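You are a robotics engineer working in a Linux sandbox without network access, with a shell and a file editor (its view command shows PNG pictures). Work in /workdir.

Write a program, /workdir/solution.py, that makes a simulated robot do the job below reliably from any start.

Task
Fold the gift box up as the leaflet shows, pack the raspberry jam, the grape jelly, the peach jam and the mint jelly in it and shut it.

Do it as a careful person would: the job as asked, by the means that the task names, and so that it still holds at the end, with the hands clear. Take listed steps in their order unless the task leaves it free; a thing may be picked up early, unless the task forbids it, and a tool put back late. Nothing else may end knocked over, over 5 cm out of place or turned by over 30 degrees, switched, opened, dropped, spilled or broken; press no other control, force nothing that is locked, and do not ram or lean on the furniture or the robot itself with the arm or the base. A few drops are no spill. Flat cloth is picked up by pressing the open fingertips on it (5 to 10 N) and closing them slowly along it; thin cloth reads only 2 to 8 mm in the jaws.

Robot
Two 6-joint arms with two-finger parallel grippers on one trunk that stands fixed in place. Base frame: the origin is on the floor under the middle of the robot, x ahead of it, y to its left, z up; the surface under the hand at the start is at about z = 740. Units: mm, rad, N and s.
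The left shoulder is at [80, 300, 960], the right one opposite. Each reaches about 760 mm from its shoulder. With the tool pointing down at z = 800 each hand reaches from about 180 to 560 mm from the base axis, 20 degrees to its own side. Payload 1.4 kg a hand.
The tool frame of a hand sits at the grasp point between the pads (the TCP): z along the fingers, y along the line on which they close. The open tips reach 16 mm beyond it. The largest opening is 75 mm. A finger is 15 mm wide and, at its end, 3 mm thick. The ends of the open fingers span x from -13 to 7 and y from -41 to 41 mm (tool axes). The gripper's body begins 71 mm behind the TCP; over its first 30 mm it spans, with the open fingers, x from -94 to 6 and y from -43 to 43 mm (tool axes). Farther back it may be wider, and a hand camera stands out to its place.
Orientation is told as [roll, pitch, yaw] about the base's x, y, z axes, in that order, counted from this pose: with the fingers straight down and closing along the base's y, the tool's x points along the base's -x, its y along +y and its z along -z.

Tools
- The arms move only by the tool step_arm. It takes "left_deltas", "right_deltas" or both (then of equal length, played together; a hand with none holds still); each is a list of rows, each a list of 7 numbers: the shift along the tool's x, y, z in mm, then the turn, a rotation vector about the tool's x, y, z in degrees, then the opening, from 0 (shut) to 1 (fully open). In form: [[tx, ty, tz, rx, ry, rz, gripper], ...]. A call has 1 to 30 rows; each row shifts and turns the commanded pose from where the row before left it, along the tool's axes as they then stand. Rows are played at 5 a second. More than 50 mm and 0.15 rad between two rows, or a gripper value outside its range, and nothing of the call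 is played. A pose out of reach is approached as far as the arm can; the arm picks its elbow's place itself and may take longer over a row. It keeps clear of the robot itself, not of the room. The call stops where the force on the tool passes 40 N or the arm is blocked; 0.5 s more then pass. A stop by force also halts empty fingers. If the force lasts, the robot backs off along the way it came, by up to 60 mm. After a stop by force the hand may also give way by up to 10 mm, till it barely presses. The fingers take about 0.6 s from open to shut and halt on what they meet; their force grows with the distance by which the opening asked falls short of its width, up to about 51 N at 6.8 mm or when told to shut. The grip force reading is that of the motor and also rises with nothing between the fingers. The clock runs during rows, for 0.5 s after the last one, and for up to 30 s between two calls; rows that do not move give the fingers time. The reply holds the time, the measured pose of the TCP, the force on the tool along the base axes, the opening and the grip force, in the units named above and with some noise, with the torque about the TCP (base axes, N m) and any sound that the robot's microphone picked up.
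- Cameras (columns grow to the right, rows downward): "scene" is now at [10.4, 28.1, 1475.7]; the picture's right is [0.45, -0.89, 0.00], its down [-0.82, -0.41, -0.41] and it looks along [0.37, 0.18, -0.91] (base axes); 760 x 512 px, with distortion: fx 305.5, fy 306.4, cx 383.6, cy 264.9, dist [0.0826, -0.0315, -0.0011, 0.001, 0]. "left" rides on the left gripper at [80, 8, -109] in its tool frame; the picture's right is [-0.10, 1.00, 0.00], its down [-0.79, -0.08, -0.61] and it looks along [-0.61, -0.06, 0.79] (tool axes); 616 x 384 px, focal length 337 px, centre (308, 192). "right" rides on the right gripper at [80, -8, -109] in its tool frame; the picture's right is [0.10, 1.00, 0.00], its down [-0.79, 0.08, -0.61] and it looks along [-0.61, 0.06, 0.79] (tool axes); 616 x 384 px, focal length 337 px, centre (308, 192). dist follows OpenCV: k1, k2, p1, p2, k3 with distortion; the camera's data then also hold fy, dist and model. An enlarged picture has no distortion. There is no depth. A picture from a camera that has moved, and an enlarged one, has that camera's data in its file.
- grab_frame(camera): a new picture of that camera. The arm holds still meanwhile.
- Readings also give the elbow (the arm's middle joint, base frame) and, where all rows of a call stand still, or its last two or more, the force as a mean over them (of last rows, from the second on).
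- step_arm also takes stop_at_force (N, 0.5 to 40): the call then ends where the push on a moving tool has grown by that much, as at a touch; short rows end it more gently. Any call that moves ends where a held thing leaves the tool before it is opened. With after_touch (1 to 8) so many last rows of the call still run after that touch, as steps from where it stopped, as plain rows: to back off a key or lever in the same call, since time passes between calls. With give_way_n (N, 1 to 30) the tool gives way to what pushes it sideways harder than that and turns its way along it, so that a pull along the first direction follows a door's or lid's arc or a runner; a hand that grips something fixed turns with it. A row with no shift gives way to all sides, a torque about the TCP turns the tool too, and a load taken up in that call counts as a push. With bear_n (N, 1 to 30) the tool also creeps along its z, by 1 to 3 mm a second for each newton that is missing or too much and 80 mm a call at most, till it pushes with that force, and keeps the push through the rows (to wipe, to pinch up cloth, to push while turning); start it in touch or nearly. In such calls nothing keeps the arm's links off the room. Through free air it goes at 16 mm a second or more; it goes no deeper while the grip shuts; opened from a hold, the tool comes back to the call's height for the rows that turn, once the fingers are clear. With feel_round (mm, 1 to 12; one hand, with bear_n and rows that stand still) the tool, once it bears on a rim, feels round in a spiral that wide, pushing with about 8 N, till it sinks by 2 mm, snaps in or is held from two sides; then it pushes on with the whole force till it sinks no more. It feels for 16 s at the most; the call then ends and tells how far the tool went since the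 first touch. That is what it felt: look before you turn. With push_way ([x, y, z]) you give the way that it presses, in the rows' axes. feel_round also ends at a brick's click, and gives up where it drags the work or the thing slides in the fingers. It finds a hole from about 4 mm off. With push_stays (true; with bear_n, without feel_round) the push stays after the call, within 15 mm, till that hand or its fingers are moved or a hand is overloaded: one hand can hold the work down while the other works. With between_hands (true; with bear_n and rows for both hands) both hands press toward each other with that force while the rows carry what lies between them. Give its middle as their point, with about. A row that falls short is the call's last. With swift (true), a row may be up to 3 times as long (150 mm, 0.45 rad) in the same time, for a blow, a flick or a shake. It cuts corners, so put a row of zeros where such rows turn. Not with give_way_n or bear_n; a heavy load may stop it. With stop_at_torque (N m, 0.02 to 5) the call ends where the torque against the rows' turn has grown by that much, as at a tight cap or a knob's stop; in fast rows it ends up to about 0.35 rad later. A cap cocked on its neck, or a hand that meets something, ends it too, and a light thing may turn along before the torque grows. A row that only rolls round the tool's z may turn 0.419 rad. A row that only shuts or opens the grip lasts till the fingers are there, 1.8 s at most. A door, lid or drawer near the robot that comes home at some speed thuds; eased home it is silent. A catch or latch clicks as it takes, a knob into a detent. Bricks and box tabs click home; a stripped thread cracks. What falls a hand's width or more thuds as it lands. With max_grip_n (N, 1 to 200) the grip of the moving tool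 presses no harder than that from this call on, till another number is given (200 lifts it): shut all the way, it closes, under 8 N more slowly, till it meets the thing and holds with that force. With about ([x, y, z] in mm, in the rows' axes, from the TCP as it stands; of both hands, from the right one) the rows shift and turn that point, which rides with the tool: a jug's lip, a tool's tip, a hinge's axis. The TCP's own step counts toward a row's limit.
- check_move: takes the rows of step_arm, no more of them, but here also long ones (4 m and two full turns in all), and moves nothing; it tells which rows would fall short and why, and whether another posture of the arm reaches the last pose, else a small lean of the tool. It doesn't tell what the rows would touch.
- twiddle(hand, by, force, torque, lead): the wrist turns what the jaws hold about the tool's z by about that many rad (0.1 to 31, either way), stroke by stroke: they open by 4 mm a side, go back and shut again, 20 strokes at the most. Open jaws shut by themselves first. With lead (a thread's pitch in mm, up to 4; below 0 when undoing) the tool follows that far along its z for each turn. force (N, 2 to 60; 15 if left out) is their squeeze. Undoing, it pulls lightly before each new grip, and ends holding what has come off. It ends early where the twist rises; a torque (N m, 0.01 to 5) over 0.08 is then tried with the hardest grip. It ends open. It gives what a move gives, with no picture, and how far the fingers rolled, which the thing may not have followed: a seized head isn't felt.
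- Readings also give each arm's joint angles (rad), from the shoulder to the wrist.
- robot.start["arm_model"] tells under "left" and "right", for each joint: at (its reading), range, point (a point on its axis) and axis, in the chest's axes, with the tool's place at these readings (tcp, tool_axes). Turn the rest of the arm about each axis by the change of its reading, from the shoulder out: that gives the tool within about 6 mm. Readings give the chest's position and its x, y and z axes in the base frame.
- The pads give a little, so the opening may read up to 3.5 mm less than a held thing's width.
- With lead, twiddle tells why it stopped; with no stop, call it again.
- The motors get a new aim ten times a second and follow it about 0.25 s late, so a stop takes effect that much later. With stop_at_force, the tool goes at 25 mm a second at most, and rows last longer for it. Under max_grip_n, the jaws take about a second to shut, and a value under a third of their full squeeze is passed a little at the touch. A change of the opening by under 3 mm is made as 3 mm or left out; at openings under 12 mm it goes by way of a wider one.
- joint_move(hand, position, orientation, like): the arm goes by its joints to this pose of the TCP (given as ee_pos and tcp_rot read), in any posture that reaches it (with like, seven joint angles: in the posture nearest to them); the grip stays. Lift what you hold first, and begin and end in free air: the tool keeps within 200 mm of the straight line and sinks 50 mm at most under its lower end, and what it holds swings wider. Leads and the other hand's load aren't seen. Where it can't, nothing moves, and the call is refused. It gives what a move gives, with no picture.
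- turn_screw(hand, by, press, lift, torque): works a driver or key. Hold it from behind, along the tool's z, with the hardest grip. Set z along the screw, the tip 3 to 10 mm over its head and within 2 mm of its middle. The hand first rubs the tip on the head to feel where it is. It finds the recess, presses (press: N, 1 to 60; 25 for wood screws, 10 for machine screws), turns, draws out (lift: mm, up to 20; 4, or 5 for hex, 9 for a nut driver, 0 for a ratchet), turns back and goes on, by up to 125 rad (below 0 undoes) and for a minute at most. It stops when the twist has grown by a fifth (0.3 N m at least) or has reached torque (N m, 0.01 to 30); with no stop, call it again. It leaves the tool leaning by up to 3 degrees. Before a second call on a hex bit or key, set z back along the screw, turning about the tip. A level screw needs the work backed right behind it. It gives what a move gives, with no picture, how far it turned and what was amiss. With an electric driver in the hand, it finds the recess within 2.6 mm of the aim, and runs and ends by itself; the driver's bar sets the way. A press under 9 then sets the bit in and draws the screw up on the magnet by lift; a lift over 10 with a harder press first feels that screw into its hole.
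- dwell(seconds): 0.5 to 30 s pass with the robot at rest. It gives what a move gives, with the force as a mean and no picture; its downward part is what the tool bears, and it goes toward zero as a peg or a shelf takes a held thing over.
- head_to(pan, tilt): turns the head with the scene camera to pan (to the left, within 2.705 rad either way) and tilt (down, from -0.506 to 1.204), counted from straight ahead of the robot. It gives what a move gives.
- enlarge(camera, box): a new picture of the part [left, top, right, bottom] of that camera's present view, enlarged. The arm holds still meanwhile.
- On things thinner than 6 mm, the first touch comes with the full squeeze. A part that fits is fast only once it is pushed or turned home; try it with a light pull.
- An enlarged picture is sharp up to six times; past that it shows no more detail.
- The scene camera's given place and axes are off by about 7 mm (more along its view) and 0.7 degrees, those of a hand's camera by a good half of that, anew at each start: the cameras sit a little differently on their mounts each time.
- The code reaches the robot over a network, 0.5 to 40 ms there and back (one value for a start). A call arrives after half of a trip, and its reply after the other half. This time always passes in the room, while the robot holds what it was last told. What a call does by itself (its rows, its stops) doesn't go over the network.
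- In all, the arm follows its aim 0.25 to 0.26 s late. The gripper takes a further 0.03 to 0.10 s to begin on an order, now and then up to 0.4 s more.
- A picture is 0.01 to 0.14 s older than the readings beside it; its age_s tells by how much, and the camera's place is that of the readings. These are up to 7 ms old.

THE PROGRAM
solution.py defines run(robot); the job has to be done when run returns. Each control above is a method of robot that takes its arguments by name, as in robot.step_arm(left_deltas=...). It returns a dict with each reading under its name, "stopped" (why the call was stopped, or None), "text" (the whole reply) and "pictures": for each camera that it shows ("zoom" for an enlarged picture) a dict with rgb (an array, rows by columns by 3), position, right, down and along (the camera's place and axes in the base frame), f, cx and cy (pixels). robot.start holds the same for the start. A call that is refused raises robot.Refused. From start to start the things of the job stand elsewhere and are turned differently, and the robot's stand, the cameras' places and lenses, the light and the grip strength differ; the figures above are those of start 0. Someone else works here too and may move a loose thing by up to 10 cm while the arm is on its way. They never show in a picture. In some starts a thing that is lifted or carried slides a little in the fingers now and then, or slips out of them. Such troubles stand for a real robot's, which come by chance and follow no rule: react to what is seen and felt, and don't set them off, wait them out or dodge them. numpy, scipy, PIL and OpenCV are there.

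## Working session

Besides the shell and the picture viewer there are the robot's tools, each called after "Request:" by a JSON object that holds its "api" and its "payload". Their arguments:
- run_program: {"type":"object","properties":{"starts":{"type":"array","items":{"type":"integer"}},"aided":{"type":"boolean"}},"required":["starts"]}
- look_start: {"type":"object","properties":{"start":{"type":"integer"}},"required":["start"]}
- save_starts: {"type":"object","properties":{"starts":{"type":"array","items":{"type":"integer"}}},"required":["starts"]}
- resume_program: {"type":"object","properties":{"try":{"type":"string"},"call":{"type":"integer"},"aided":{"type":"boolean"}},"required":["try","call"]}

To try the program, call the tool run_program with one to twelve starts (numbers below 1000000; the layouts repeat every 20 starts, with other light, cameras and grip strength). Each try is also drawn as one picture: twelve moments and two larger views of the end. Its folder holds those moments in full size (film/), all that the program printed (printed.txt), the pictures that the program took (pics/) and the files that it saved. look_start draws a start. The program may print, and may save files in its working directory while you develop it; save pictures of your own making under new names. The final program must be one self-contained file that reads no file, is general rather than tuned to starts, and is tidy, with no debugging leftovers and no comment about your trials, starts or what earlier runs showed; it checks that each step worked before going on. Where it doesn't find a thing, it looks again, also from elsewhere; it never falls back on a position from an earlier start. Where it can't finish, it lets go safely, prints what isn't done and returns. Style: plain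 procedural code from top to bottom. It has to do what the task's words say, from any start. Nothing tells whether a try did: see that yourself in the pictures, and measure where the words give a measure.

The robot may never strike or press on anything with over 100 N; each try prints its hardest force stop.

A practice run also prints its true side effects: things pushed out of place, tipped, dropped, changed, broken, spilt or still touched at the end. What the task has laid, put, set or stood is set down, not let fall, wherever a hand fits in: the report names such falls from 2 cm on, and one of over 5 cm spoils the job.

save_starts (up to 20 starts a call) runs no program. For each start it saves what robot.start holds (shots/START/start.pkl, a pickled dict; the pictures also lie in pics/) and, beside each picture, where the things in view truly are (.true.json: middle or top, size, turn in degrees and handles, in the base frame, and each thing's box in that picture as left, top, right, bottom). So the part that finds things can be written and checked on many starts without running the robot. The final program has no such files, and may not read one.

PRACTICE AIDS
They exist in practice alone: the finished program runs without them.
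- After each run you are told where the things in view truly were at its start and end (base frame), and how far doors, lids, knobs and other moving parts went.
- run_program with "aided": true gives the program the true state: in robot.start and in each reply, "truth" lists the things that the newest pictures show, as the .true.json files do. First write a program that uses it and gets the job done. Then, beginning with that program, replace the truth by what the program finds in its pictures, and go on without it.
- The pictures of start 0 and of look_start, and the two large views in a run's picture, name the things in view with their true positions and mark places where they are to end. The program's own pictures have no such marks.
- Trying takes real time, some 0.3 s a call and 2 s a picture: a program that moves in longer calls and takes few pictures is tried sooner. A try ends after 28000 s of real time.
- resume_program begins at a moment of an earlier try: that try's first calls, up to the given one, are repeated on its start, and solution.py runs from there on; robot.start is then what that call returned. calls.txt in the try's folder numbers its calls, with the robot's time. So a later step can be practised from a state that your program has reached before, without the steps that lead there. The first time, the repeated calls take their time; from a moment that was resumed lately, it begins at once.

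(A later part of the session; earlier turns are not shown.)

Request:
{"api": "run_program", "payload": {"starts": [269,270,271,272,273,274,275,276,277,278,279,280]}}

```text
start 269: the program ran to its end; ended at 832 s after 571 calls; force stops 0; side effects: none; picture: runs/090_start269/film.png
truly, at the start (base frame, mm): gift box middle [389.0, 67.0, 741.0], turned -74.0 degrees; raspberry jam middle [259.0, 283.0, 761.0], turned -52.0 degrees; gift box inside top [393.0, 68.0, 743.0], turned -74.0 degrees; grape jelly middle [449.0, 300.0, 761.0], turned 99.0 degrees; peach jam middle [538.0, -291.0, 761.0], turned 78.0 degrees; mint jelly middle [446.0, -301.0, 761.0], turned 61.0 degrees; gift box left front ear middle [283.0, 181.0, 741.0], turned to -0.0 degrees (shut 90.0, open 0.0); gift box left outer wall middle [347.0, 218.0, 741.0], turned to -0.0 degrees (shut 90.0, open 0.0); gift box front wall middle [318.0, 47.0, 741.0], turned to -0.0 degrees (shut 90.0, open 0.0); gift box left wall top middle [338.0, 252.0, 741.0], turned to -0.0 degrees (shut 90.0, open 0.0); gift box left back ear middle [422.0, 219.0, 741.0], turned to 0.0 degrees (shut 90.0, open 0.0); gift box left inner wall middle [328.0, 286.0, 741.0], turned to -0.0 degrees (shut 90.0, open 0.0); gift box back wall middle [461.0, 87.0, 741.0], turned to -0.0 degrees (shut 90.0, open 0.0); gift box right front ear middle [357.0, -85.0, 741.0], turned to -0.0 degrees (shut 90.0, open 0.0); gift box left lid wing middle [493.0, 236.0, 741.0], turned to 0.0 degrees (shut 90.0, open 0.0); gift box lid middle [530.0, 107.0, 741.0], turned to -0.0 degrees (shut 90.0, open 0.0)
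truly, at the end (base frame, mm): gift box middle [401.0, 5.0, 741.0], turned -91.0 degrees; raspberry jam middle [416.0, 81.0, 764.0], turned -6.0 degrees; gift box inside top [405.0, 5.0, 743.0], turned -91.0 degrees; grape jelly middle [420.0, 38.0, 764.0], turned 99.0 degrees; peach jam middle [415.0, -8.0, 764.0], turned 77.0 degrees; mint jelly middle [412.0, -61.0, 764.0], turned 58.0 degrees; gift box left lid wing middle [424.0, 121.0, 846.0], turned to 79.8 degrees (shut 90.0, open 0.0); gift box left wall top middle [403.0, 126.0, 806.0], turned to 90.8 degrees (shut 90.0, open 0.0); gift box left outer wall middle [403.0, 129.0, 774.0], turned to 89.6 degrees (shut 90.0, open 0.0); gift box left inner wall middle [403.0, 122.0, 775.0], turned to 88.6 degrees (shut 90.0, open 0.0); gift box right lid wing middle [443.0, -130.0, 845.0], turned to 0.9 degrees (shut 90.0, open 0.0); gift box right wall top middle [400.0, -115.0, 806.0], turned to 94.3 degrees (shut 90.0, open 0.0); gift box right outer wall middle [400.0, -118.0, 774.0], turned to 89.6 degrees (shut 90.0, open 0.0); gift box right inner wall middle [400.0, -111.0, 774.0], turned to 85.1 degrees (shut 90.0, open 0.0)
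truly, parts that move: gift box left front ear turns from 90 (shut) to 0 (open) degrees: -0 at the start, -0 to 148.7 on the way, 89.3 at the end; gift box left outer wall turns from 90 (shut) to 0 (open) degrees: -0 at the start, -0 to 90.4 on the way, 89.6 at the end; gift box front wall turns from 90 (shut) to 0 (open) degrees: -0 at the start, -0 to 123.3 on the way, 90 at the end; gift box left wall top turns from 90 (shut) to 0 (open) degrees: -0 at the start, -0.2 to 98.3 on the way, 90.8 at the end; gift box left back ear turns from 90 (shut) to 0 (open) degrees: 0 at the start, -4.3 to 148.2 on the way, 89.3 at the end; gift box left inner wall turns from 90 (shut) to 0 (open) degrees: -0 at the start, -0 to 111.9 on the way, 88.6 at the end; gift box back wall turns from 90 (shut) to 0 (open) degrees: -0 at the start, -0 to 137.6 on the way, 89 at the end; gift box right front ear turns from 90 (shut) to 0 (open) degrees: -0 at the start, -0.4 to 146.4 on the way, 89.3 at the end
Stopped: couldn't bend the left wing
Not done: bend the lid's flaps; shut the lid

start 270: the program ran to its end; ended at 913 s after 595 calls; force stops 0; side effects: none; picture: runs/090_start270/film.png
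truly, at the start (base frame, mm): gift box middle [286.0, 0.0, 741.0], turned -86.0 degrees; raspberry jam middle [462.0, 243.0, 761.0], turned -42.0 degrees; gift box inside top [290.0, 0.0, 743.0], turned -86.0 degrees; grape jelly middle [546.0, 226.0, 761.0], turned 122.0 degrees; peach jam middle [538.0, -306.0, 761.0], turned -60.0 degrees; mint jelly middle [379.0, -373.0, 761.0], turned -130.0 degrees; gift box left back ear middle [348.0, 142.0, 741.0], turned to 0.0 degrees (shut 90.0, open 0.0); gift box left outer wall middle [275.0, 155.0, 741.0], turned to -0.0 degrees (shut 90.0, open 0.0); gift box back wall middle [360.0, 5.0, 741.0], turned to -0.0 degrees (shut 90.0, open 0.0); gift box left lid wing middle [421.0, 144.0, 741.0], turned to 0.0 degrees (shut 90.0, open 0.0); gift box left wall top middle [273.0, 191.0, 741.0], turned to -0.0 degrees (shut 90.0, open 0.0); gift box left front ear middle [204.0, 132.0, 741.0], turned to -0.0 degrees (shut 90.0, open 0.0); gift box lid middle [432.0, 10.0, 741.0], turned to -0.0 degrees (shut 90.0, open 0.0); gift box left inner wall middle [270.0, 226.0, 741.0], turned to -0.0 degrees (shut 90.0, open 0.0); gift box front wall middle [212.0, -5.0, 741.0], turned to -0.0 degrees (shut 90.0, open 0.0); gift box right wall top middle [299.0, -192.0, 741.0], turned to -0.0 degrees (shut 90.0, open 0.0)
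truly, at the end (base frame, mm): gift box middle [398.0, 6.0, 741.0], turned -89.0 degrees; gift box left wall top middle [396.0, 126.0, 806.0], turned to 93.1 degrees (shut 90.0, open 0.0); gift box left front ear middle [372.0, 126.0, 772.0], turned to 89.3 degrees (shut 90.0, open 0.0); gift box left outer wall middle [396.0, 130.0, 774.0], turned to 89.6 degrees (shut 90.0, open 0.0); gift box right wall top middle [400.0, -114.0, 806.0], turned to 91.5 degrees (shut 90.0, open 0.0); gift box right front ear middle [376.0, -114.0, 772.0], turned to 89.3 degrees (shut 90.0, open 0.0); gift box left inner wall middle [397.0, 123.0, 774.0], turned to 86.2 degrees (shut 90.0, open 0.0); gift box left lid wing middle [399.0, 117.0, 782.0], turned to 93.8 degrees (shut 90.0, open 0.0); gift box right outer wall middle [400.0, -117.0, 774.0], turned to 89.6 degrees (shut 90.0, open 0.0); gift box right inner wall middle [400.0, -110.0, 775.0], turned to 87.9 degrees (shut 90.0, open 0.0); gift box right lid wing middle [403.0, -105.0, 782.0], turned to 92.6 degrees (shut 90.0, open 0.0)
truly, parts that move: gift box left back ear turns from 90 (shut) to 0 (open) degrees: 0 at the start, -4.6 to 148.5 on the way, 89.3 at the end; gift box left outer wall turns from 90 (shut) to 0 (open) degrees: -0 at the start, -0 to 90.4 on the way, 89.6 at the end; gift box back wall turns from 90 (shut) to 0 (open) degrees: -0 at the start, -0 to 137.7 on the way, 91.2 at the end; gift box left lid wing turns from 90 (shut) to 0 (open) degrees: 0 at the start, 0 to 162.3 on the way, 93.8 at the end; gift box left wall top turns from 90 (shut) to 0 (open) degrees: -0 at the start, -0.2 to 99.9 on the way, 93.1 at the end; gift box left front ear turns from 90 (shut) to 0 (open) degrees: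 -0 at the start, -0.9 to 150.8 on the way, 89.3 at the end; gift box lid turns from 90 (shut) to 0 (open) degrees: -0 at the start, -0.4 to 91.5 on the way, 91.3 at the end; gift box left inner wall turns from 90 (shut) to 0 (open) degrees: -0 at the start, -0 to 108.7 on the way, 86.2 at the end
The box is folded, packed and shut.

start 271: the program ran to its end; ended at 918 s after 592 calls; force stops 0; side effects: none; picture: runs/090_start271/film.png
truly, at the start (base frame, mm): gift box middle [297.0, -20.0, 741.0], turned -98.0 degrees; raspberry jam middle [389.0, 228.0, 761.0], turned 102.0 degrees; gift box inside top [301.0, -20.0, 743.0], turned -98.0 degrees; grape jelly middle [523.0, 241.0, 761.0], turned 38.0 degrees; peach jam middle [276.0, -370.0, 761.0], turned -20.0 degrees; mint jelly middle [447.0, -240.0, 761.0], turned -94.0 degrees; gift box left outer wall middle [318.0, 135.0, 741.0], turned to -0.0 degrees (shut 90.0, open 0.0); gift box left wall top middle [323.0, 170.0, 741.0], turned to -0.0 degrees (shut 90.0, open 0.0); gift box left back ear middle [387.0, 107.0, 741.0], turned to 0.0 degrees (shut 90.0, open 0.0); gift box left front ear middle [244.0, 127.0, 741.0], turned to -0.0 degrees (shut 90.0, open 0.0); gift box left inner wall middle [328.0, 205.0, 741.0], turned to -0.0 degrees (shut 90.0, open 0.0); gift box back wall middle [371.0, -30.0, 741.0], turned to -0.0 degrees (shut 90.0, open 0.0); gift box left lid wing middle [459.0, 95.0, 741.0], turned to 0.0 degrees (shut 90.0, open 0.0); gift box front wall middle [224.0, -10.0, 741.0], turned to -0.0 degrees (shut 90.0, open 0.0); gift box right outer wall middle [277.0, -174.0, 741.0], turned to -0.0 degrees (shut 90.0, open 0.0); gift box right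 back ear middle [350.0, -166.0, 741.0], turned to 0.0 degrees (shut 90.0, open 0.0)
truly, at the end (base frame, mm): gift box middle [395.0, -2.0, 741.0], turned -90.0 degrees; gift box right wall top middle [394.0, -123.0, 806.0], turned to 91.7 degrees (shut 90.0, open 0.0); gift box right front ear middle [370.0, -122.0, 772.0], turned to 89.3 degrees (shut 90.0, open 0.0); gift box right outer wall middle [394.0, -126.0, 774.0], turned to 89.6 degrees (shut 90.0, open 0.0); gift box right inner wall middle [394.0, -119.0, 775.0], turned to 87.6 degrees (shut 90.0, open 0.0); gift box left wall top middle [395.0, 118.0, 806.0], turned to 92.7 degrees (shut 90.0, open 0.0); gift box right lid wing middle [397.0, -113.0, 782.0], turned to 92.4 degrees (shut 90.0, open 0.0); gift box left front ear middle [371.0, 118.0, 772.0], turned to 89.3 degrees (shut 90.0, open 0.0); gift box left outer wall middle [395.0, 121.0, 774.0], turned to 89.6 degrees (shut 90.0, open 0.0); gift box left inner wall middle [395.0, 114.0, 775.0], turned to 86.7 degrees (shut 90.0, open 0.0); gift box left lid wing middle [398.0, 108.0, 782.0], turned to 93.2 degrees (shut 90.0, open 0.0)
truly, parts that move: gift box left outer wall turns from 90 (shut) to 0 (open) degrees: -0 at the start, -0 to 90.4 on the way, 89.6 at the end; gift box left wall top turns from 90 (shut) to 0 (open) degrees: -0 at the start, -0.3 to 100 on the way, 92.7 at the end; gift box left back ear turns from 90 (shut) to 0 (open) degrees: 0 at the start, -4.5 to 148.3 on the way, 89.3 at the end; gift box left front ear turns from 90 (shut) to 0 (open) degrees: -0 at the start, -1.2 to 150.9 on the way, 89.3 at the end; gift box left inner wall turns from 90 (shut) to 0 (open) degrees: -0 at the start, -0 to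 111 on the way, 86.7 at the end; gift box back wall turns from 90 (shut) to 0 (open) degrees: -0 at the start, -0 to 137.7 on the way, 91.2 at the end; gift box left lid wing turns from 90 (shut) to 0 (open) degrees: 0 at the start, 0 to 162 on the way, 93.2 at the end; gift box front wall turns from 90 (shut) to 0 (open) degrees: -0 at the start, -0 to 132.5 on the way, 89.2 at the end
The box is folded, packed and shut.

start 272: the program ran to its end; ended at 879 s after 552 calls; force stops 0; side effects: none; picture: runs/090_start272/film.png
truly, at the start (base frame, mm): gift box middle [359.0, 212.0, 741.0], turned -83.0 degrees; raspberry jam middle [262.0, 463.0, 761.0], turned 79.0 degrees; gift box inside top [363.0, 213.0, 743.0], turned -83.0 degrees; grape jelly middle [626.0, 254.0, 761.0], turned -155.0 degrees; peach jam middle [593.0, -242.0, 761.0], turned -5.0 degrees; mint jelly middle [486.0, -149.0, 761.0], turned 168.0 degrees; gift box left front ear middle [270.0, 339.0, 741.0], turned to -0.0 degrees (shut 90.0, open 0.0); gift box front wall middle [285.0, 203.0, 741.0], turned to -0.0 degrees (shut 90.0, open 0.0); gift box left outer wall middle [339.0, 367.0, 741.0], turned to -0.0 degrees (shut 90.0, open 0.0); gift box left wall top middle [334.0, 402.0, 741.0], turned to -0.0 degrees (shut 90.0, open 0.0); gift box left back ear middle [413.0, 358.0, 741.0], turned to 0.0 degrees (shut 90.0, open 0.0); gift box back wall middle [432.0, 221.0, 741.0], turned to -0.0 degrees (shut 90.0, open 0.0); gift box left inner wall middle [330.0, 437.0, 741.0], turned to -0.0 degrees (shut 90.0, open 0.0); gift box right front ear middle [305.0, 66.0, 741.0], turned to -0.0 degrees (shut 90.0, open 0.0); gift box left lid wing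 middle [485.0, 364.0, 741.0], turned to 0.0 degrees (shut 90.0, open 0.0); gift box lid middle [504.0, 231.0, 741.0], turned to -0.0 degrees (shut 90.0, open 0.0)
truly, at the end (base frame, mm): gift box middle [396.0, 5.0, 741.0], turned -90.0 degrees; gift box left wall top middle [396.0, 125.0, 806.0], turned to 91.6 degrees (shut 90.0, open 0.0); gift box left front ear middle [372.0, 125.0, 772.0], turned to 89.3 degrees (shut 90.0, open 0.0); gift box right wall top middle [397.0, -115.0, 806.0], turned to 91.6 degrees (shut 90.0, open 0.0); gift box left outer wall middle [396.0, 128.0, 774.0], turned to 89.6 degrees (shut 90.0, open 0.0); gift box right front ear middle [372.0, -115.0, 772.0], turned to 89.3 degrees (shut 90.0, open 0.0); gift box left inner wall middle [396.0, 121.0, 775.0], turned to 87.7 degrees (shut 90.0, open 0.0); gift box left lid wing middle [399.0, 116.0, 782.0], turned to 93.2 degrees (shut 90.0, open 0.0); gift box right outer wall middle [397.0, -119.0, 774.0], turned to 89.6 degrees (shut 90.0, open 0.0); gift box right inner wall middle [397.0, -111.0, 775.0], turned to 87.8 degrees (shut 90.0, open 0.0); gift box right lid wing middle [399.0, -106.0, 782.0], turned to 93.3 degrees (shut 90.0, open 0.0)
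truly, parts that move: gift box left front ear turns from 90 (shut) to 0 (open) degrees: -0 at the start, -0 to 150.5 on the way, 89.3 at the end; gift box front wall turns from 90 (shut) to 0 (open) degrees: -0 at the start, -0 to 130.9 on the way, 89.2 at the end; gift box left outer wall turns from 90 (shut) to 0 (open) degrees: -0 at the start, -0 to 90.4 on the way, 89.6 at the end; gift box left wall top turns from 90 (shut) to 0 (open) degrees: -0 at the start, -0.2 to 100 on the way, 91.6 at the end; gift box left back ear turns from 90 (shut) to 0 (open) degrees: 0 at the start, -5.1 to 149 on the way, 89.3 at the end; gift box back wall turns from 90 (shut) to 0 (open) degrees: -0 at the start, -0 to 138 on the way, 91.2 at the end; gift box left inner wall turns from 90 (shut) to 0 (open) degrees: -0 at the start, -0 to 110.1 on the way, 87.7 at the end; gift box right front ear turns from 90 (shut) to 0 (open) degrees: -0 at the start, -0 to 145 on the way, 89.3 at the end
The box is folded, packed and shut.

start 273: the program ran to its end; ended at 860 s after 551 calls; force stops 0; side effects: none; picture: runs/090_start273/film.png
truly, at the start (base frame, mm): gift box middle [396.0, 92.0, 741.0], turned -115.0 degrees; raspberry jam middle [596.0, 317.0, 761.0], turned -133.0 degrees; gift box inside top [400.0, 90.0, 743.0], turned -115.0 degrees; grape jelly middle [375.0, 348.0, 761.0], turned 108.0 degrees; peach jam middle [558.0, -246.0, 761.0], turned -161.0 degrees; mint jelly middle [532.0, -163.0, 761.0], turned -124.0 degrees; gift box right inner wall middle [300.0, -113.0, 741.0], turned to -0.0 degrees (shut 90.0, open 0.0); gift box right wall top middle [315.0, -82.0, 741.0], turned to -0.0 degrees (shut 90.0, open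 0.0); gift box right outer wall middle [330.0, -49.0, 741.0], turned to -0.0 degrees (shut 90.0, open 0.0); gift box right back ear middle [403.0, -63.0, 741.0], turned to 0.0 degrees (shut 90.0, open 0.0); gift box right front ear middle [272.0, -2.0, 741.0], turned to -0.0 degrees (shut 90.0, open 0.0); gift box right lid wing middle [470.0, -92.0, 741.0], turned to 0.0 degrees (shut 90.0, open 0.0); gift box back wall middle [463.0, 61.0, 741.0], turned to -0.0 degrees (shut 90.0, open 0.0); gift box front wall middle [329.0, 123.0, 741.0], turned to -0.0 degrees (shut 90.0, open 0.0); gift box lid middle [529.0, 30.0, 741.0], turned to -0.0 degrees (shut 90.0, open 0.0); gift box tuck flap middle [591.0, 1.0, 741.0], turned to -0.0 degrees (shut 90.0, open 0.0)
truly, at the end (base frame, mm): gift box middle [404.0, -5.0, 741.0], turned -91.0 degrees; gift box right wall top middle [402.0, -125.0, 806.0], turned to 94.3 degrees (shut 90.0, open 0.0); gift box right front ear middle [377.0, -125.0, 772.0], turned to 89.3 degrees (shut 90.0, open 0.0); gift box right outer wall middle [401.0, -129.0, 774.0], turned to 89.6 degrees (shut 90.0, open 0.0); gift box right inner wall middle [402.0, -121.0, 774.0], turned to 85.1 degrees (shut 90.0, open 0.0); gift box right lid wing middle [405.0, -116.0, 782.0], turned to 92.5 degrees (shut 90.0, open 0.0); gift box left wall top middle [406.0, 115.0, 806.0], turned to 92.4 degrees (shut 90.0, open 0.0); gift box left front ear middle [382.0, 116.0, 772.0], turned to 89.3 degrees (shut 90.0, open 0.0); gift box left outer wall middle [407.0, 118.0, 774.0], turned to 89.6 degrees (shut 90.0, open 0.0); gift box left inner wall middle [406.0, 111.0, 775.0], turned to 86.9 degrees (shut 90.0, open 0.0); gift box left lid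 wing middle [409.0, 105.0, 782.0], turned to 94.1 degrees (shut 90.0, open 0.0)
truly, parts that move: gift box right inner wall turns from 90 (shut) to 0 (open) degrees: -0 at the start, -0 to 109.8 on the way, 85.1 at the end; gift box right wall top turns from 90 (shut) to 0 (open) degrees: -0 at the start, -0 to 99.9 on the way, 94.3 at the end; gift box right outer wall turns from 90 (shut) to 0 (open) degrees: -0 at the start, -0 to 90.4 on the way, 89.6 at the end; gift box right back ear turns from 90 (shut) to 0 (open) degrees: 0 at the start, -1.1 to 145.2 on the way, 89.3 at the end; gift box right front ear turns from 90 (shut) to 0 (open) degrees: -0 at the start, -0 to 149.3 on the way, 89.3 at the end; gift box right lid wing turns from 90 (shut) to 0 (open) degrees: 0 at the start, 0 to 159.6 on the way, 92.5 at the end; gift box back wall turns from 90 (shut) to 0 (open) degrees: -0 at the start, -0 to 137.8 on the way, 91.2 at the end; gift box front wall turns from 90 (shut) to 0 (open) degrees: -0 at the start, -0 to 131.2 on the way, 89.2 at the end
The box is folded, packed and shut.

start 274: the program ran to its end; ended at 936 s after 614 calls; force stops 0; side effects: none; picture: runs/090_start274/film.png
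truly, at the start (base frame, mm): gift box middle [249.0, 4.0, 741.0], turned -90.0 degrees; raspberry jam middle [377.0, 286.0, 761.0], turned -110.0 degrees; gift box inside top [253.0, 4.0, 743.0], turned -90.0 degrees; grape jelly middle [468.0, 369.0, 761.0], turned -137.0 degrees; peach jam middle [262.0, -307.0, 761.0], turned 82.0 degrees; mint jelly middle [375.0, -251.0, 761.0], turned 91.0 degrees; gift box right back ear middle [320.0, -134.0, 741.0], turned to 0.0 degrees (shut 90.0, open 0.0); gift box right outer wall middle [248.0, -152.0, 741.0], turned to -0.0 degrees (shut 90.0, open 0.0); gift box right lid wing middle [393.0, -131.0, 741.0], turned to 0.0 degrees (shut 90.0, open 0.0); gift box right wall top middle [248.0, -188.0, 741.0], turned to -0.0 degrees (shut 90.0, open 0.0); gift box left back ear middle [321.0, 141.0, 741.0], turned to 0.0 degrees (shut 90.0, open 0.0); gift box right inner wall middle [248.0, -223.0, 741.0], turned to -0.0 degrees (shut 90.0, open 0.0); gift box left outer wall middle [249.0, 160.0, 741.0], turned to -0.0 degrees (shut 90.0, open 0.0); gift box back wall middle [323.0, 4.0, 741.0], turned to -0.0 degrees (shut 90.0, open 0.0); gift box right front ear middle [176.0, -133.0, 741.0], turned to -0.0 degrees (shut 90.0, open 0.0); gift box left wall top middle [250.0, 196.0, 741.0], turned to -0.0 degrees (shut 90.0, open 0.0)
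truly, at the end (base frame, mm): gift box middle [386.0, 8.0, 741.0], turned -91.0 degrees; gift box right wall top middle [385.0, -113.0, 806.0], turned to 91.9 degrees (shut 90.0, open 0.0); gift box left wall top middle [388.0, 128.0, 806.0], turned to 93.7 degrees (shut 90.0, open 0.0); gift box right front ear middle [361.0, -112.0, 772.0], turned to 89.3 degrees (shut 90.0, open 0.0); gift box left front ear middle [364.0, 128.0, 772.0], turned to 89.3 degrees (shut 90.0, open 0.0); gift box right outer wall middle [385.0, -116.0, 774.0], turned to 89.6 degrees (shut 90.0, open 0.0); gift box left outer wall middle [388.0, 131.0, 774.0], turned to 89.6 degrees (shut 90.0, open 0.0); gift box right inner wall middle [385.0, -109.0, 775.0], turned to 87.4 degrees (shut 90.0, open 0.0); gift box right lid wing middle [388.0, -104.0, 782.0], turned to 92.3 degrees (shut 90.0, open 0.0); gift box left inner wall middle [388.0, 124.0, 774.0], turned to 85.7 degrees (shut 90.0, open 0.0); gift box left lid wing middle [391.0, 117.0, 782.0], turned to 95.4 degrees (shut 90.0, open 0.0)
truly, parts that move: gift box right back ear turns from 90 (shut) to 0 (open) degrees: 0 at the start, -1.1 to 146.3 on the way, 89.3 at the end; gift box right outer wall turns from 90 (shut) to 0 (open) degrees: -0 at the start, -0 to 90.4 on the way, 89.6 at the end; gift box right lid wing turns from 90 (shut) to 0 (open) degrees: 0 at the start, 0 to 159.5 on the way, 92.3 at the end; gift box right wall top turns from 90 (shut) to 0 (open) degrees: -0 at the start, -0 to 100.1 on the way, 91.9 at the end; gift box left back ear turns from 90 (shut) to 0 (open) degrees: 0 at the start, -4.6 to 149.8 on the way, 89.3 at the end; gift box right inner wall turns from 90 (shut) to 0 (open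) degrees: -0 at the start, -0 to 111.9 on the way, 87.4 at the end; gift box left outer wall turns from 90 (shut) to 0 (open) degrees: -0 at the start, -0 to 90.4 on the way, 89.6 at the end; gift box back wall turns from 90 (shut) to 0 (open) degrees: -0 at the start, -0 to 137.8 on the way, 91.2 at the end
The box is folded, packed and shut.

start 275: the program ran to its end; ended at 821 s after 555 calls; force stops 0; side effects: none; picture: runs/090_start275/film.png
truly, at the start (base frame, mm): gift box middle [329.0, 17.0, 741.0], turned -72.0 degrees; raspberry jam middle [534.0, 340.0, 761.0], turned 168.0 degrees; gift box inside top [333.0, 18.0, 743.0], turned -72.0 degrees; grape jelly middle [340.0, 365.0, 761.0], turned -9.0 degrees; peach jam middle [577.0, -140.0, 761.0], turned -146.0 degrees; mint jelly middle [504.0, -181.0, 761.0], turned 70.0 degrees; gift box left outer wall middle [281.0, 165.0, 741.0], turned to -0.0 degrees (shut 90.0, open 0.0); gift box left wall top middle [270.0, 199.0, 741.0], turned to -0.0 degrees (shut 90.0, open 0.0); gift box left inner wall middle [259.0, 233.0, 741.0], turned to -0.0 degrees (shut 90.0, open 0.0); gift box left back ear middle [355.0, 170.0, 741.0], turned to 0.0 degrees (shut 90.0, open 0.0); gift box left front ear middle [218.0, 126.0, 741.0], turned to -0.0 degrees (shut 90.0, open 0.0); gift box left lid wing middle [425.0, 190.0, 741.0], turned to 0.0 degrees (shut 90.0, open 0.0); gift box back wall middle [399.0, 39.0, 741.0], turned to -0.0 degrees (shut 90.0, open 0.0); gift box front wall middle [259.0, -6.0, 741.0], turned to -0.0 degrees (shut 90.0, open 0.0); gift box lid middle [468.0, 62.0, 741.0], turned to -0.0 degrees (shut 90.0, open 0.0); gift box right inner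 wall middle [398.0, -199.0, 741.0], turned to -0.0 degrees (shut 90.0, open 0.0)
truly, at the end (base frame, mm): gift box middle [397.0, -8.0, 741.0], turned -90.0 degrees; gift box right wall top middle [397.0, -128.0, 806.0], turned to 91.3 degrees (shut 90.0, open 0.0); gift box right front ear middle [373.0, -128.0, 772.0], turned to 89.3 degrees (shut 90.0, open 0.0); gift box left wall top middle [398.0, 112.0, 806.0], turned to 91.5 degrees (shut 90.0, open 0.0); gift box right outer wall middle [397.0, -131.0, 774.0], turned to 89.6 degrees (shut 90.0, open 0.0); gift box left front ear middle [374.0, 112.0, 772.0], turned to 89.3 degrees (shut 90.0, open 0.0); gift box right inner wall middle [397.0, -124.0, 775.0], turned to 88.0 degrees (shut 90.0, open 0.0); gift box left outer wall middle [398.0, 116.0, 774.0], turned to 89.6 degrees (shut 90.0, open 0.0); gift box right lid wing middle [400.0, -119.0, 782.0], turned to 93.2 degrees (shut 90.0, open 0.0); gift box left inner wall middle [398.0, 108.0, 775.0], turned to 87.8 degrees (shut 90.0, open 0.0); gift box left lid wing middle [401.0, 103.0, 782.0], turned to 92.6 degrees (shut 90.0, open 0.0)
truly, parts that move: gift box left outer wall turns from 90 (shut) to 0 (open) degrees: -0 at the start, -0 to 90.4 on the way, 89.6 at the end; gift box left wall top turns from 90 (shut) to 0 (open) degrees: -0 at the start, -0.4 to 99.9 on the way, 91.5 at the end; gift box left inner wall turns from 90 (shut) to 0 (open) degrees: -0 at the start, -0 to 109.7 on the way, 87.8 at the end; gift box left back ear turns from 90 (shut) to 0 (open) degrees: 0 at the start, -3.9 to 149.1 on the way, 89.3 at the end; gift box left front ear turns from 90 (shut) to 0 (open) degrees: -0 at the start, -0 to 153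 on the way, 89.3 at the end; gift box left lid wing turns from 90 (shut) to 0 (open) degrees: 0 at the start, 0 to 163.2 on the way, 92.6 at the end; gift box back wall turns from 90 (shut) to 0 (open) degrees: -0 at the start, -0 to 137.3 on the way, 91.2 at the end; gift box front wall turns from 90 (shut) to 0 (open) degrees: -0 at the start, -0 to 130 on the way, 89.2 at the end
The box is folded, packed and shut.

start 276: the program ran to its end; ended at 871 s after 558 calls; force stops 0; side effects: none; picture: runs/090_start276/film.png
truly, at the start (base frame, mm): gift box middle [453.0, 206.0, 741.0], turned -115.0 degrees; gift box inside top [457.0, 204.0, 743.0], turned -115.0 degrees; grape jelly middle [531.0, 527.0, 761.0], turned -154.0 degrees; peach jam middle [518.0, -124.0, 761.0], turned 162.0 degrees; mint jelly middle [434.0, -214.0, 761.0], turned -114.0 degrees; gift box front wall middle [387.0, 237.0, 741.0], turned to -0.0 degrees (shut 90.0, open 0.0); gift box right front ear middle [329.0, 112.0, 741.0], turned to -0.0 degrees (shut 90.0, open 0.0); gift box left front ear middle [447.0, 361.0, 741.0], turned to -0.0 degrees (shut 90.0, open 0.0); gift box right outer wall middle [386.0, 65.0, 741.0], turned to -0.0 degrees (shut 90.0, open 0.0); gift box left outer wall middle [520.0, 347.0, 741.0], turned to -0.0 degrees (shut 90.0, open 0.0); gift box right wall top middle [371.0, 32.0, 741.0], turned to -0.0 degrees (shut 90.0, open 0.0); gift box back wall middle [520.0, 174.0, 741.0], turned to -0.0 degrees (shut 90.0, open 0.0); gift box left wall top middle [536.0, 379.0, 741.0], turned to -0.0 degrees (shut 90.0, open 0.0); gift box right inner wall middle [356.0, 1.0, 741.0], turned to -0.0 degrees (shut 90.0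, open 0.0); gift box right back ear middle [459.0, 50.0, 741.0], turned to 0.0 degrees (shut 90.0, open 0.0); gift box left back ear middle [578.0, 299.0, 741.0], turned to 0.0 degrees (shut 90.0, open 0.0)
truly, at the end (base frame, mm): gift box middle [402.0, -2.0, 741.0], turned -89.0 degrees; gift box left wall top middle [401.0, 118.0, 806.0], turned to 93.0 degrees (shut 90.0, open 0.0); gift box left front ear middle [377.0, 118.0, 772.0], turned to 89.3 degrees (shut 90.0, open 0.0); gift box right wall top middle [403.0, -122.0, 806.0], turned to 90.8 degrees (shut 90.0, open 0.0); gift box right front ear middle [379.0, -122.0, 772.0], turned to 89.3 degrees (shut 90.0, open 0.0); gift box left outer wall middle [401.0, 122.0, 774.0], turned to 89.6 degrees (shut 90.0, open 0.0); gift box left inner wall middle [401.0, 114.0, 775.0], turned to 86.3 degrees (shut 90.0, open 0.0); gift box right outer wall middle [403.0, -126.0, 774.0], turned to 89.6 degrees (shut 90.0, open 0.0); gift box left lid wing middle [404.0, 109.0, 782.0], turned to 92.9 degrees (shut 90.0, open 0.0); gift box right inner wall middle [403.0, -118.0, 775.0], turned to 88.6 degrees (shut 90.0, open 0.0); gift box right lid wing middle [406.0, -113.0, 782.0], turned to 92.6 degrees (shut 90.0, open 0.0)
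truly, parts that move: gift box front wall turns from 90 (shut) to 0 (open) degrees: -0 at the start, -0 to 121.6 on the way, 89.2 at the end; gift box right front ear turns from 90 (shut) to 0 (open) degrees: -0 at the start, -0.9 to 147.8 on the way, 89.3 at the end; gift box left front ear turns from 90 (shut) to 0 (open) degrees: -0 at the start, -0.5 to 150.1 on the way, 89.3 at the end; gift box right outer wall turns from 90 (shut) to 0 (open) degrees: -0 at the start, -0 to 90.4 on the way, 89.6 at the end; gift box left outer wall turns from 90 (shut) to 0 (open) degrees: -0 at the start, -0 to 90.4 on the way, 89.6 at the end; gift box right wall top turns from 90 (shut) to 0 (open) degrees: -0 at the start, -0.2 to 99.9 on the way, 90.8 at the end; gift box back wall turns from 90 (shut) to 0 (open) degrees: -0 at the start, -0 to 137.2 on the way, 91.2 at the end; gift box left wall top turns from 90 (shut) to 0 (open) degrees: -0 at the start, -0.2 to 100 on the way, 93 at the end
The box is folded, packed and shut.

start 277: the program ran to its end; ended at 830 s after 534 calls; force stops 0; side effects: none; picture: runs/090_start277/film.png
truly, at the start (base frame, mm): gift box middle [283.0, 57.0, 741.0], turned -111.0 degrees; raspberry jam middle [447.0, 472.0, 761.0], turned -40.0 degrees; gift box inside top [286.0, 55.0, 743.0], turned -111.0 degrees; grape jelly middle [342.0, 517.0, 761.0], turned 149.0 degrees; peach jam middle [295.0, -252.0, 761.0], turned 63.0 degrees; mint jelly middle [529.0, -60.0, 761.0], turned -118.0 degrees; gift box right outer wall middle [226.0, -89.0, 741.0], turned to -0.0 degrees (shut 90.0, open 0.0); gift box right back ear middle [300.0, -98.0, 741.0], turned to 0.0 degrees (shut 90.0, open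 0.0); gift box back wall middle [352.0, 30.0, 741.0], turned to -0.0 degrees (shut 90.0, open 0.0); gift box right wall top middle [213.0, -122.0, 741.0], turned to -0.0 degrees (shut 90.0, open 0.0); gift box front wall middle [214.0, 84.0, 741.0], turned to -0.0 degrees (shut 90.0, open 0.0); gift box right lid wing middle [368.0, -122.0, 741.0], turned to 0.0 degrees (shut 90.0, open 0.0); gift box right inner wall middle [200.0, -154.0, 741.0], turned to -0.0 degrees (shut 90.0, open 0.0); gift box lid middle [419.0, 3.0, 741.0], turned to -0.0 degrees (shut 90.0, open 0.0); gift box tuck flap middle [483.0, -22.0, 741.0], turned to -0.0 degrees (shut 90.0, open 0.0); gift box left back ear middle [400.0, 159.0, 741.0], turned to 0.0 degrees (shut 90.0, open 0.0)
truly, at the end (base frame, mm): gift box middle [396.0, -2.0, 741.0], turned -90.0 degrees; gift box left wall top middle [396.0, 118.0, 807.0], turned to 90.1 degrees (shut 90.0, open 0.0); gift box right wall top middle [395.0, -123.0, 806.0], turned to 90.8 degrees (shut 90.0, open 0.0); gift box left front ear middle [372.0, 118.0, 772.0], turned to 89.3 degrees (shut 90.0, open 0.0); gift box right front ear middle [371.0, -122.0, 772.0], turned to 89.3 degrees (shut 90.0, open 0.0); gift box left outer wall middle [396.0, 121.0, 774.0], turned to 89.6 degrees (shut 90.0, open 0.0); gift box right outer wall middle [395.0, -126.0, 774.0], turned to 89.6 degrees (shut 90.0, open 0.0); gift box left inner wall middle [396.0, 114.0, 775.0], turned to 89.2 degrees (shut 90.0, open 0.0); gift box right inner wall middle [395.0, -119.0, 775.0], turned to 88.6 degrees (shut 90.0, open 0.0); gift box left lid wing middle [399.0, 109.0, 782.0], turned to 92.0 degrees (shut 90.0, open 0.0); gift box right lid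 wing middle [398.0, -113.0, 782.0], turned to 92.5 degrees (shut 90.0, open 0.0)
truly, parts that move: gift box right outer wall turns from 90 (shut) to 0 (open) degrees: -0 at the start, -0 to 90.4 on the way, 89.6 at the end; gift box right back ear turns from 90 (shut) to 0 (open) degrees: 0 at the start, -1.1 to 144.9 on the way, 89.3 at the end; gift box back wall turns from 90 (shut) to 0 (open) degrees: -0 at the start, -0 to 138.3 on the way, 91.2 at the end; gift box right wall top turns from 90 (shut) to 0 (open) degrees: -0 at the start, -0 to 99.9 on the way, 90.8 at the end; gift box front wall turns from 90 (shut) to 0 (open) degrees: -0 at the start, -0 to 133.6 on the way, 89.2 at the end; gift box right lid wing turns from 90 (shut) to 0 (open) degrees: 0 at the start, 0 to 160.3 on the way, 92.5 at the end; gift box right inner wall turns from 90 (shut) to 0 (open) degrees: -0 at the start, -0 to 100.9 on the way, 88.6 at the end; gift box lid turns from 90 (shut) to 0 (open) degrees: -0 at the start, -1.5 to 91.5 on the way, 91.3 at the end
The box is folded, packed and shut.

start 278: the program ran to its end; ended at 957 s after 589 calls; force stops 0; side effects: none; picture: runs/090_start278/film.png
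truly, at the start (base frame, mm): gift box middle [300.0, 162.0, 741.0], turned -91.0 degrees; raspberry jam middle [387.0, 352.0, 761.0], turned -160.0 degrees; gift box inside top [304.0, 162.0, 743.0], turned -91.0 degrees; grape jelly middle [511.0, 353.0, 761.0], turned 175.0 degrees; peach jam middle [490.0, -99.0, 761.0], turned 167.0 degrees; mint jelly middle [365.0, -235.0, 761.0], turned -36.0 degrees; gift box right wall top middle [299.0, -30.0, 741.0], turned to -0.0 degrees (shut 90.0, open 0.0); gift box right inner wall middle [298.0, -65.0, 741.0], turned to -0.0 degrees (shut 90.0, open 0.0); gift box right outer wall middle [299.0, 6.0, 741.0], turned to -0.0 degrees (shut 90.0, open 0.0); gift box left outer wall middle [302.0, 318.0, 741.0], turned to -0.0 degrees (shut 90.0, open 0.0); gift box left front ear middle [230.0, 300.0, 741.0], turned to -0.0 degrees (shut 90.0, open 0.0); gift box right front ear middle [227.0, 25.0, 741.0], turned to -0.0 degrees (shut 90.0, open 0.0); gift box left wall top middle [302.0, 354.0, 741.0], turned to -0.0 degrees (shut 90.0, open 0.0); gift box left back ear middle [374.0, 299.0, 741.0], turned to 0.0 degrees (shut 90.0, open 0.0); gift box right back ear middle [371.0, 23.0, 741.0], turned to 0.0 degrees (shut 90.0, open 0.0); gift box front wall middle [227.0, 163.0, 741.0], turned to -0.0 degrees (shut 90.0, open 0.0)
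truly, at the end (base frame, mm): gift box middle [387.0, 0.0, 741.0], turned -91.0 degrees; gift box right wall top middle [384.0, -120.0, 806.0], turned to 91.7 degrees (shut 90.0, open 0.0); gift box right front ear middle [360.0, -120.0, 772.0], turned to 89.3 degrees (shut 90.0, open 0.0); gift box left wall top middle [390.0, 120.0, 806.0], turned to 91.0 degrees (shut 90.0, open 0.0); gift box right outer wall middle [384.0, -124.0, 774.0], turned to 89.6 degrees (shut 90.0, open 0.0); gift box left front ear middle [365.0, 120.0, 772.0], turned to 89.3 degrees (shut 90.0, open 0.0); gift box right inner wall middle [384.0, -117.0, 775.0], turned to 87.6 degrees (shut 90.0, open 0.0); gift box left outer wall middle [390.0, 123.0, 774.0], turned to 89.6 degrees (shut 90.0, open 0.0); gift box right lid wing middle [387.0, -111.0, 782.0], turned to 92.8 degrees (shut 90.0, open 0.0); gift box left inner wall middle [389.0, 116.0, 775.0], turned to 88.3 degrees (shut 90.0, open 0.0); gift box left lid wing middle [392.0, 110.0, 782.0], turned to 93.2 degrees (shut 90.0, open 0.0)
truly, parts that move: gift box right wall top turns from 90 (shut) to 0 (open) degrees: -0 at the start, -0 to 100 on the way, 91.7 at the end; gift box right inner wall turns from 90 (shut) to 0 (open) degrees: -0 at the start, -0 to 112.1 on the way, 87.6 at the end; gift box right outer wall turns from 90 (shut) to 0 (open) degrees: -0 at the start, -0 to 90.4 on the way, 89.6 at the end; gift box left outer wall turns from 90 (shut) to 0 (open) degrees: -0 at the start, -0 to 90.4 on the way, 89.6 at the end; gift box left front ear turns from 90 (shut) to 0 (open) degrees: -0 at the start, -0 to 149.2 on the way, 89.3 at the end; gift box right front ear turns from 90 (shut) to 0 (open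) degrees: -0 at the start, -0 to 145.7 on the way, 89.3 at the end; gift box left wall top turns from 90 (shut) to 0 (open) degrees: -0 at the start, -0.3 to 99.7 on the way, 91 at the end; gift box left back ear turns from 90 (shut) to 0 (open) degrees: 0 at the start, -3.8 to 148.5 on the way, 89.3 at the end
The box is folded, packed and shut.

start 279: the program ran to its end; ended at 831 s after 535 calls; force stops 0; side effects: none; picture: runs/090_start279/film.png
truly, at the start (base frame, mm): gift box middle [449.0, -59.0, 741.0], turned -87.0 degrees; raspberry jam middle [428.0, 333.0, 761.0], turned 77.0 degrees; gift box inside top [453.0, -58.0, 743.0], turned -87.0 degrees; grape jelly middle [556.0, 234.0, 761.0], turned 154.0 degrees; peach jam middle [596.0, -252.0, 761.0], turned 83.0 degrees; mint jelly middle [626.0, -343.0, 761.0], turned -156.0 degrees; gift box left front ear middle [370.0, 75.0, 741.0], turned to -0.0 degrees (shut 90.0, open 0.0); gift box left wall top middle [439.0, 133.0, 741.0], turned to -0.0 degrees (shut 90.0, open 0.0); gift box left outer wall middle [441.0, 97.0, 741.0], turned to -0.0 degrees (shut 90.0, open 0.0); gift box left inner wall middle [438.0, 168.0, 741.0], turned to -0.0 degrees (shut 90.0, open 0.0); gift box front wall middle [375.0, -62.0, 741.0], turned to -0.0 degrees (shut 90.0, open 0.0); gift box left back ear middle [514.0, 83.0, 741.0], turned to 0.0 degrees (shut 90.0, open 0.0); gift box back wall middle [523.0, -55.0, 741.0], turned to -0.0 degrees (shut 90.0, open 0.0); gift box left lid wing middle [587.0, 84.0, 741.0], turned to 0.0 degrees (shut 90.0, open 0.0); gift box right inner wall middle [461.0, -285.0, 741.0], turned to -0.0 degrees (shut 90.0, open 0.0); gift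 box right wall top middle [459.0, -250.0, 741.0], turned to -0.0 degrees (shut 90.0, open 0.0)
truly, at the end (base frame, mm): gift box middle [394.0, -6.0, 741.0], turned -90.0 degrees; gift box right wall top middle [393.0, -126.0, 806.0], turned to 93.6 degrees (shut 90.0, open 0.0); gift box right front ear middle [369.0, -126.0, 772.0], turned to 89.3 degrees (shut 90.0, open 0.0); gift box right outer wall middle [393.0, -129.0, 774.0], turned to 89.6 degrees (shut 90.0, open 0.0); gift box right inner wall middle [393.0, -122.0, 774.0], turned to 85.7 degrees (shut 90.0, open 0.0); gift box right lid wing middle [396.0, -117.0, 782.0], turned to 91.9 degrees (shut 90.0, open 0.0); gift box left wall top middle [395.0, 114.0, 806.0], turned to 92.3 degrees (shut 90.0, open 0.0); gift box left front ear middle [371.0, 114.0, 772.0], turned to 89.3 degrees (shut 90.0, open 0.0); gift box left outer wall middle [395.0, 118.0, 774.0], turned to 89.6 degrees (shut 90.0, open 0.0); gift box left inner wall middle [395.0, 110.0, 775.0], turned to 87.1 degrees (shut 90.0, open 0.0); gift box left lid wing middle [397.0, 105.0, 782.0], turned to 93.0 degrees (shut 90.0, open 0.0)
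truly, parts that move: gift box left front ear turns from 90 (shut) to 0 (open) degrees: -0 at the start, -0 to 150.8 on the way, 89.3 at the end; gift box left wall top turns from 90 (shut) to 0 (open) degrees: -0 at the start, -0.3 to 99.8 on the way, 92.3 at the end; gift box left outer wall turns from 90 (shut) to 0 (open) degrees: -0 at the start, -0 to 90.4 on the way, 89.6 at the end; gift box left inner wall turns from 90 (shut) to 0 (open) degrees: -0 at the start, -0 to 109.3 on the way, 87.1 at the end; gift box front wall turns from 90 (shut) to 0 (open) degrees: -0 at the start, -0 to 128.8 on the way, 89.2 at the end; gift box left back ear turns from 90 (shut) to 0 (open) degrees: 0 at the start, -4.1 to 150.3 on the way, 89.3 at the end; gift box back wall turns from 90 (shut) to 0 (open) degrees: -0 at the start, -0 to 137.4 on the way, 91.2 at the end; gift box left lid wing turns from 90 (shut) to 0 (open) degrees: 0 at the start, 0 to 160.8 on the way, 93 at the end
The box is folded, packed and shut.

start 280: the program ran to its end; ended at 864 s after 561 calls; force stops 0; side effects: none; picture: runs/090_start280/film.png
truly, at the start (base frame, mm): gift box middle [417.0, 128.0, 741.0], turned -103.0 degrees; raspberry jam middle [622.0, 278.0, 761.0], turned -13.0 degrees; gift box inside top [421.0, 127.0, 743.0], turned -103.0 degrees; grape jelly middle [541.0, 326.0, 761.0], turned 118.0 degrees; peach jam middle [578.0, -81.0, 761.0], turned 57.0 degrees; mint jelly middle [484.0, -122.0, 761.0], turned 97.0 degrees; gift box left front ear middle [377.0, 279.0, 741.0], turned to -0.0 degrees (shut 90.0, open 0.0); gift box front wall middle [345.0, 144.0, 741.0], turned to -0.0 degrees (shut 90.0, open 0.0); gift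 box left outer wall middle [451.0, 281.0, 741.0], turned to -0.0 degrees (shut 90.0, open 0.0); gift box left wall top middle [459.0, 316.0, 741.0], turned to -0.0 degrees (shut 90.0, open 0.0); gift box left inner wall middle [466.0, 350.0, 741.0], turned to -0.0 degrees (shut 90.0, open 0.0); gift box left back ear middle [517.0, 247.0, 741.0], turned to 0.0 degrees (shut 90.0, open 0.0); gift box back wall middle [489.0, 112.0, 741.0], turned to -0.0 degrees (shut 90.0, open 0.0); gift box right front ear middle [316.0, 10.0, 741.0], turned to -0.0 degrees (shut 90.0, open 0.0); gift box left lid wing middle [588.0, 228.0, 741.0], turned to 0.0 degrees (shut 90.0, open 0.0); gift box right outer wall middle [383.0, -24.0, 741.0], turned to -0.0 degrees (shut 90.0, open 0.0)
truly, at the end (base frame, mm): gift box middle [397.0, -4.0, 741.0], turned -90.0 degrees; gift box right wall top middle [396.0, -124.0, 806.0], turned to 91.9 degrees (shut 90.0, open 0.0); gift box right front ear middle [372.0, -124.0, 772.0], turned to 89.3 degrees (shut 90.0, open 0.0); gift box right outer wall middle [396.0, -128.0, 774.0], turned to 89.6 degrees (shut 90.0, open 0.0); gift box left wall top middle [398.0, 116.0, 807.0], turned to 90.3 degrees (shut 90.0, open 0.0); gift box right inner wall middle [396.0, -120.0, 775.0], turned to 87.5 degrees (shut 90.0, open 0.0); gift box left front ear middle [374.0, 116.0, 772.0], turned to 89.3 degrees (shut 90.0, open 0.0); gift box right lid wing middle [399.0, -115.0, 782.0], turned to 92.0 degrees (shut 90.0, open 0.0); gift box left outer wall middle [398.0, 120.0, 774.0], turned to 89.6 degrees (shut 90.0, open 0.0); gift box left inner wall middle [398.0, 112.0, 775.0], turned to 89.1 degrees (shut 90.0, open 0.0); gift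 box left lid wing middle [401.0, 107.0, 782.0], turned to 93.7 degrees (shut 90.0, open 0.0)
truly, parts that move: gift box left front ear turns from 90 (shut) to 0 (open) degrees: -0 at the start, -0 to 151.2 on the way, 89.3 at the end; gift box front wall turns from 90 (shut) to 0 (open) degrees: -0 at the start, -0 to 133.4 on the way, 89.2 at the end; gift box left outer wall turns from 90 (shut) to 0 (open) degrees: -0 at the start, -0 to 90.4 on the way, 89.6 at the end; gift box left wall top turns from 90 (shut) to 0 (open) degrees: -0 at the start, -0.2 to 99.9 on the way, 90.3 at the end; gift box left inner wall turns from 90 (shut) to 0 (open) degrees: -0 at the start, -0 to 109.9 on the way, 89.1 at the end; gift box left back ear turns from 90 (shut) to 0 (open) degrees: 0 at the start, -3.9 to 147.1 on the way, 89.3 at the end; gift box back wall turns from 90 (shut) to 0 (open) degrees: -0 at the start, -0 to 137.3 on the way, 91.2 at the end; gift box right front ear turns from 90 (shut) to 0 (open) degrees: -0 at the start, -0 to 147 on the way, 89.3 at the end
The box is folded, packed and shut.
```

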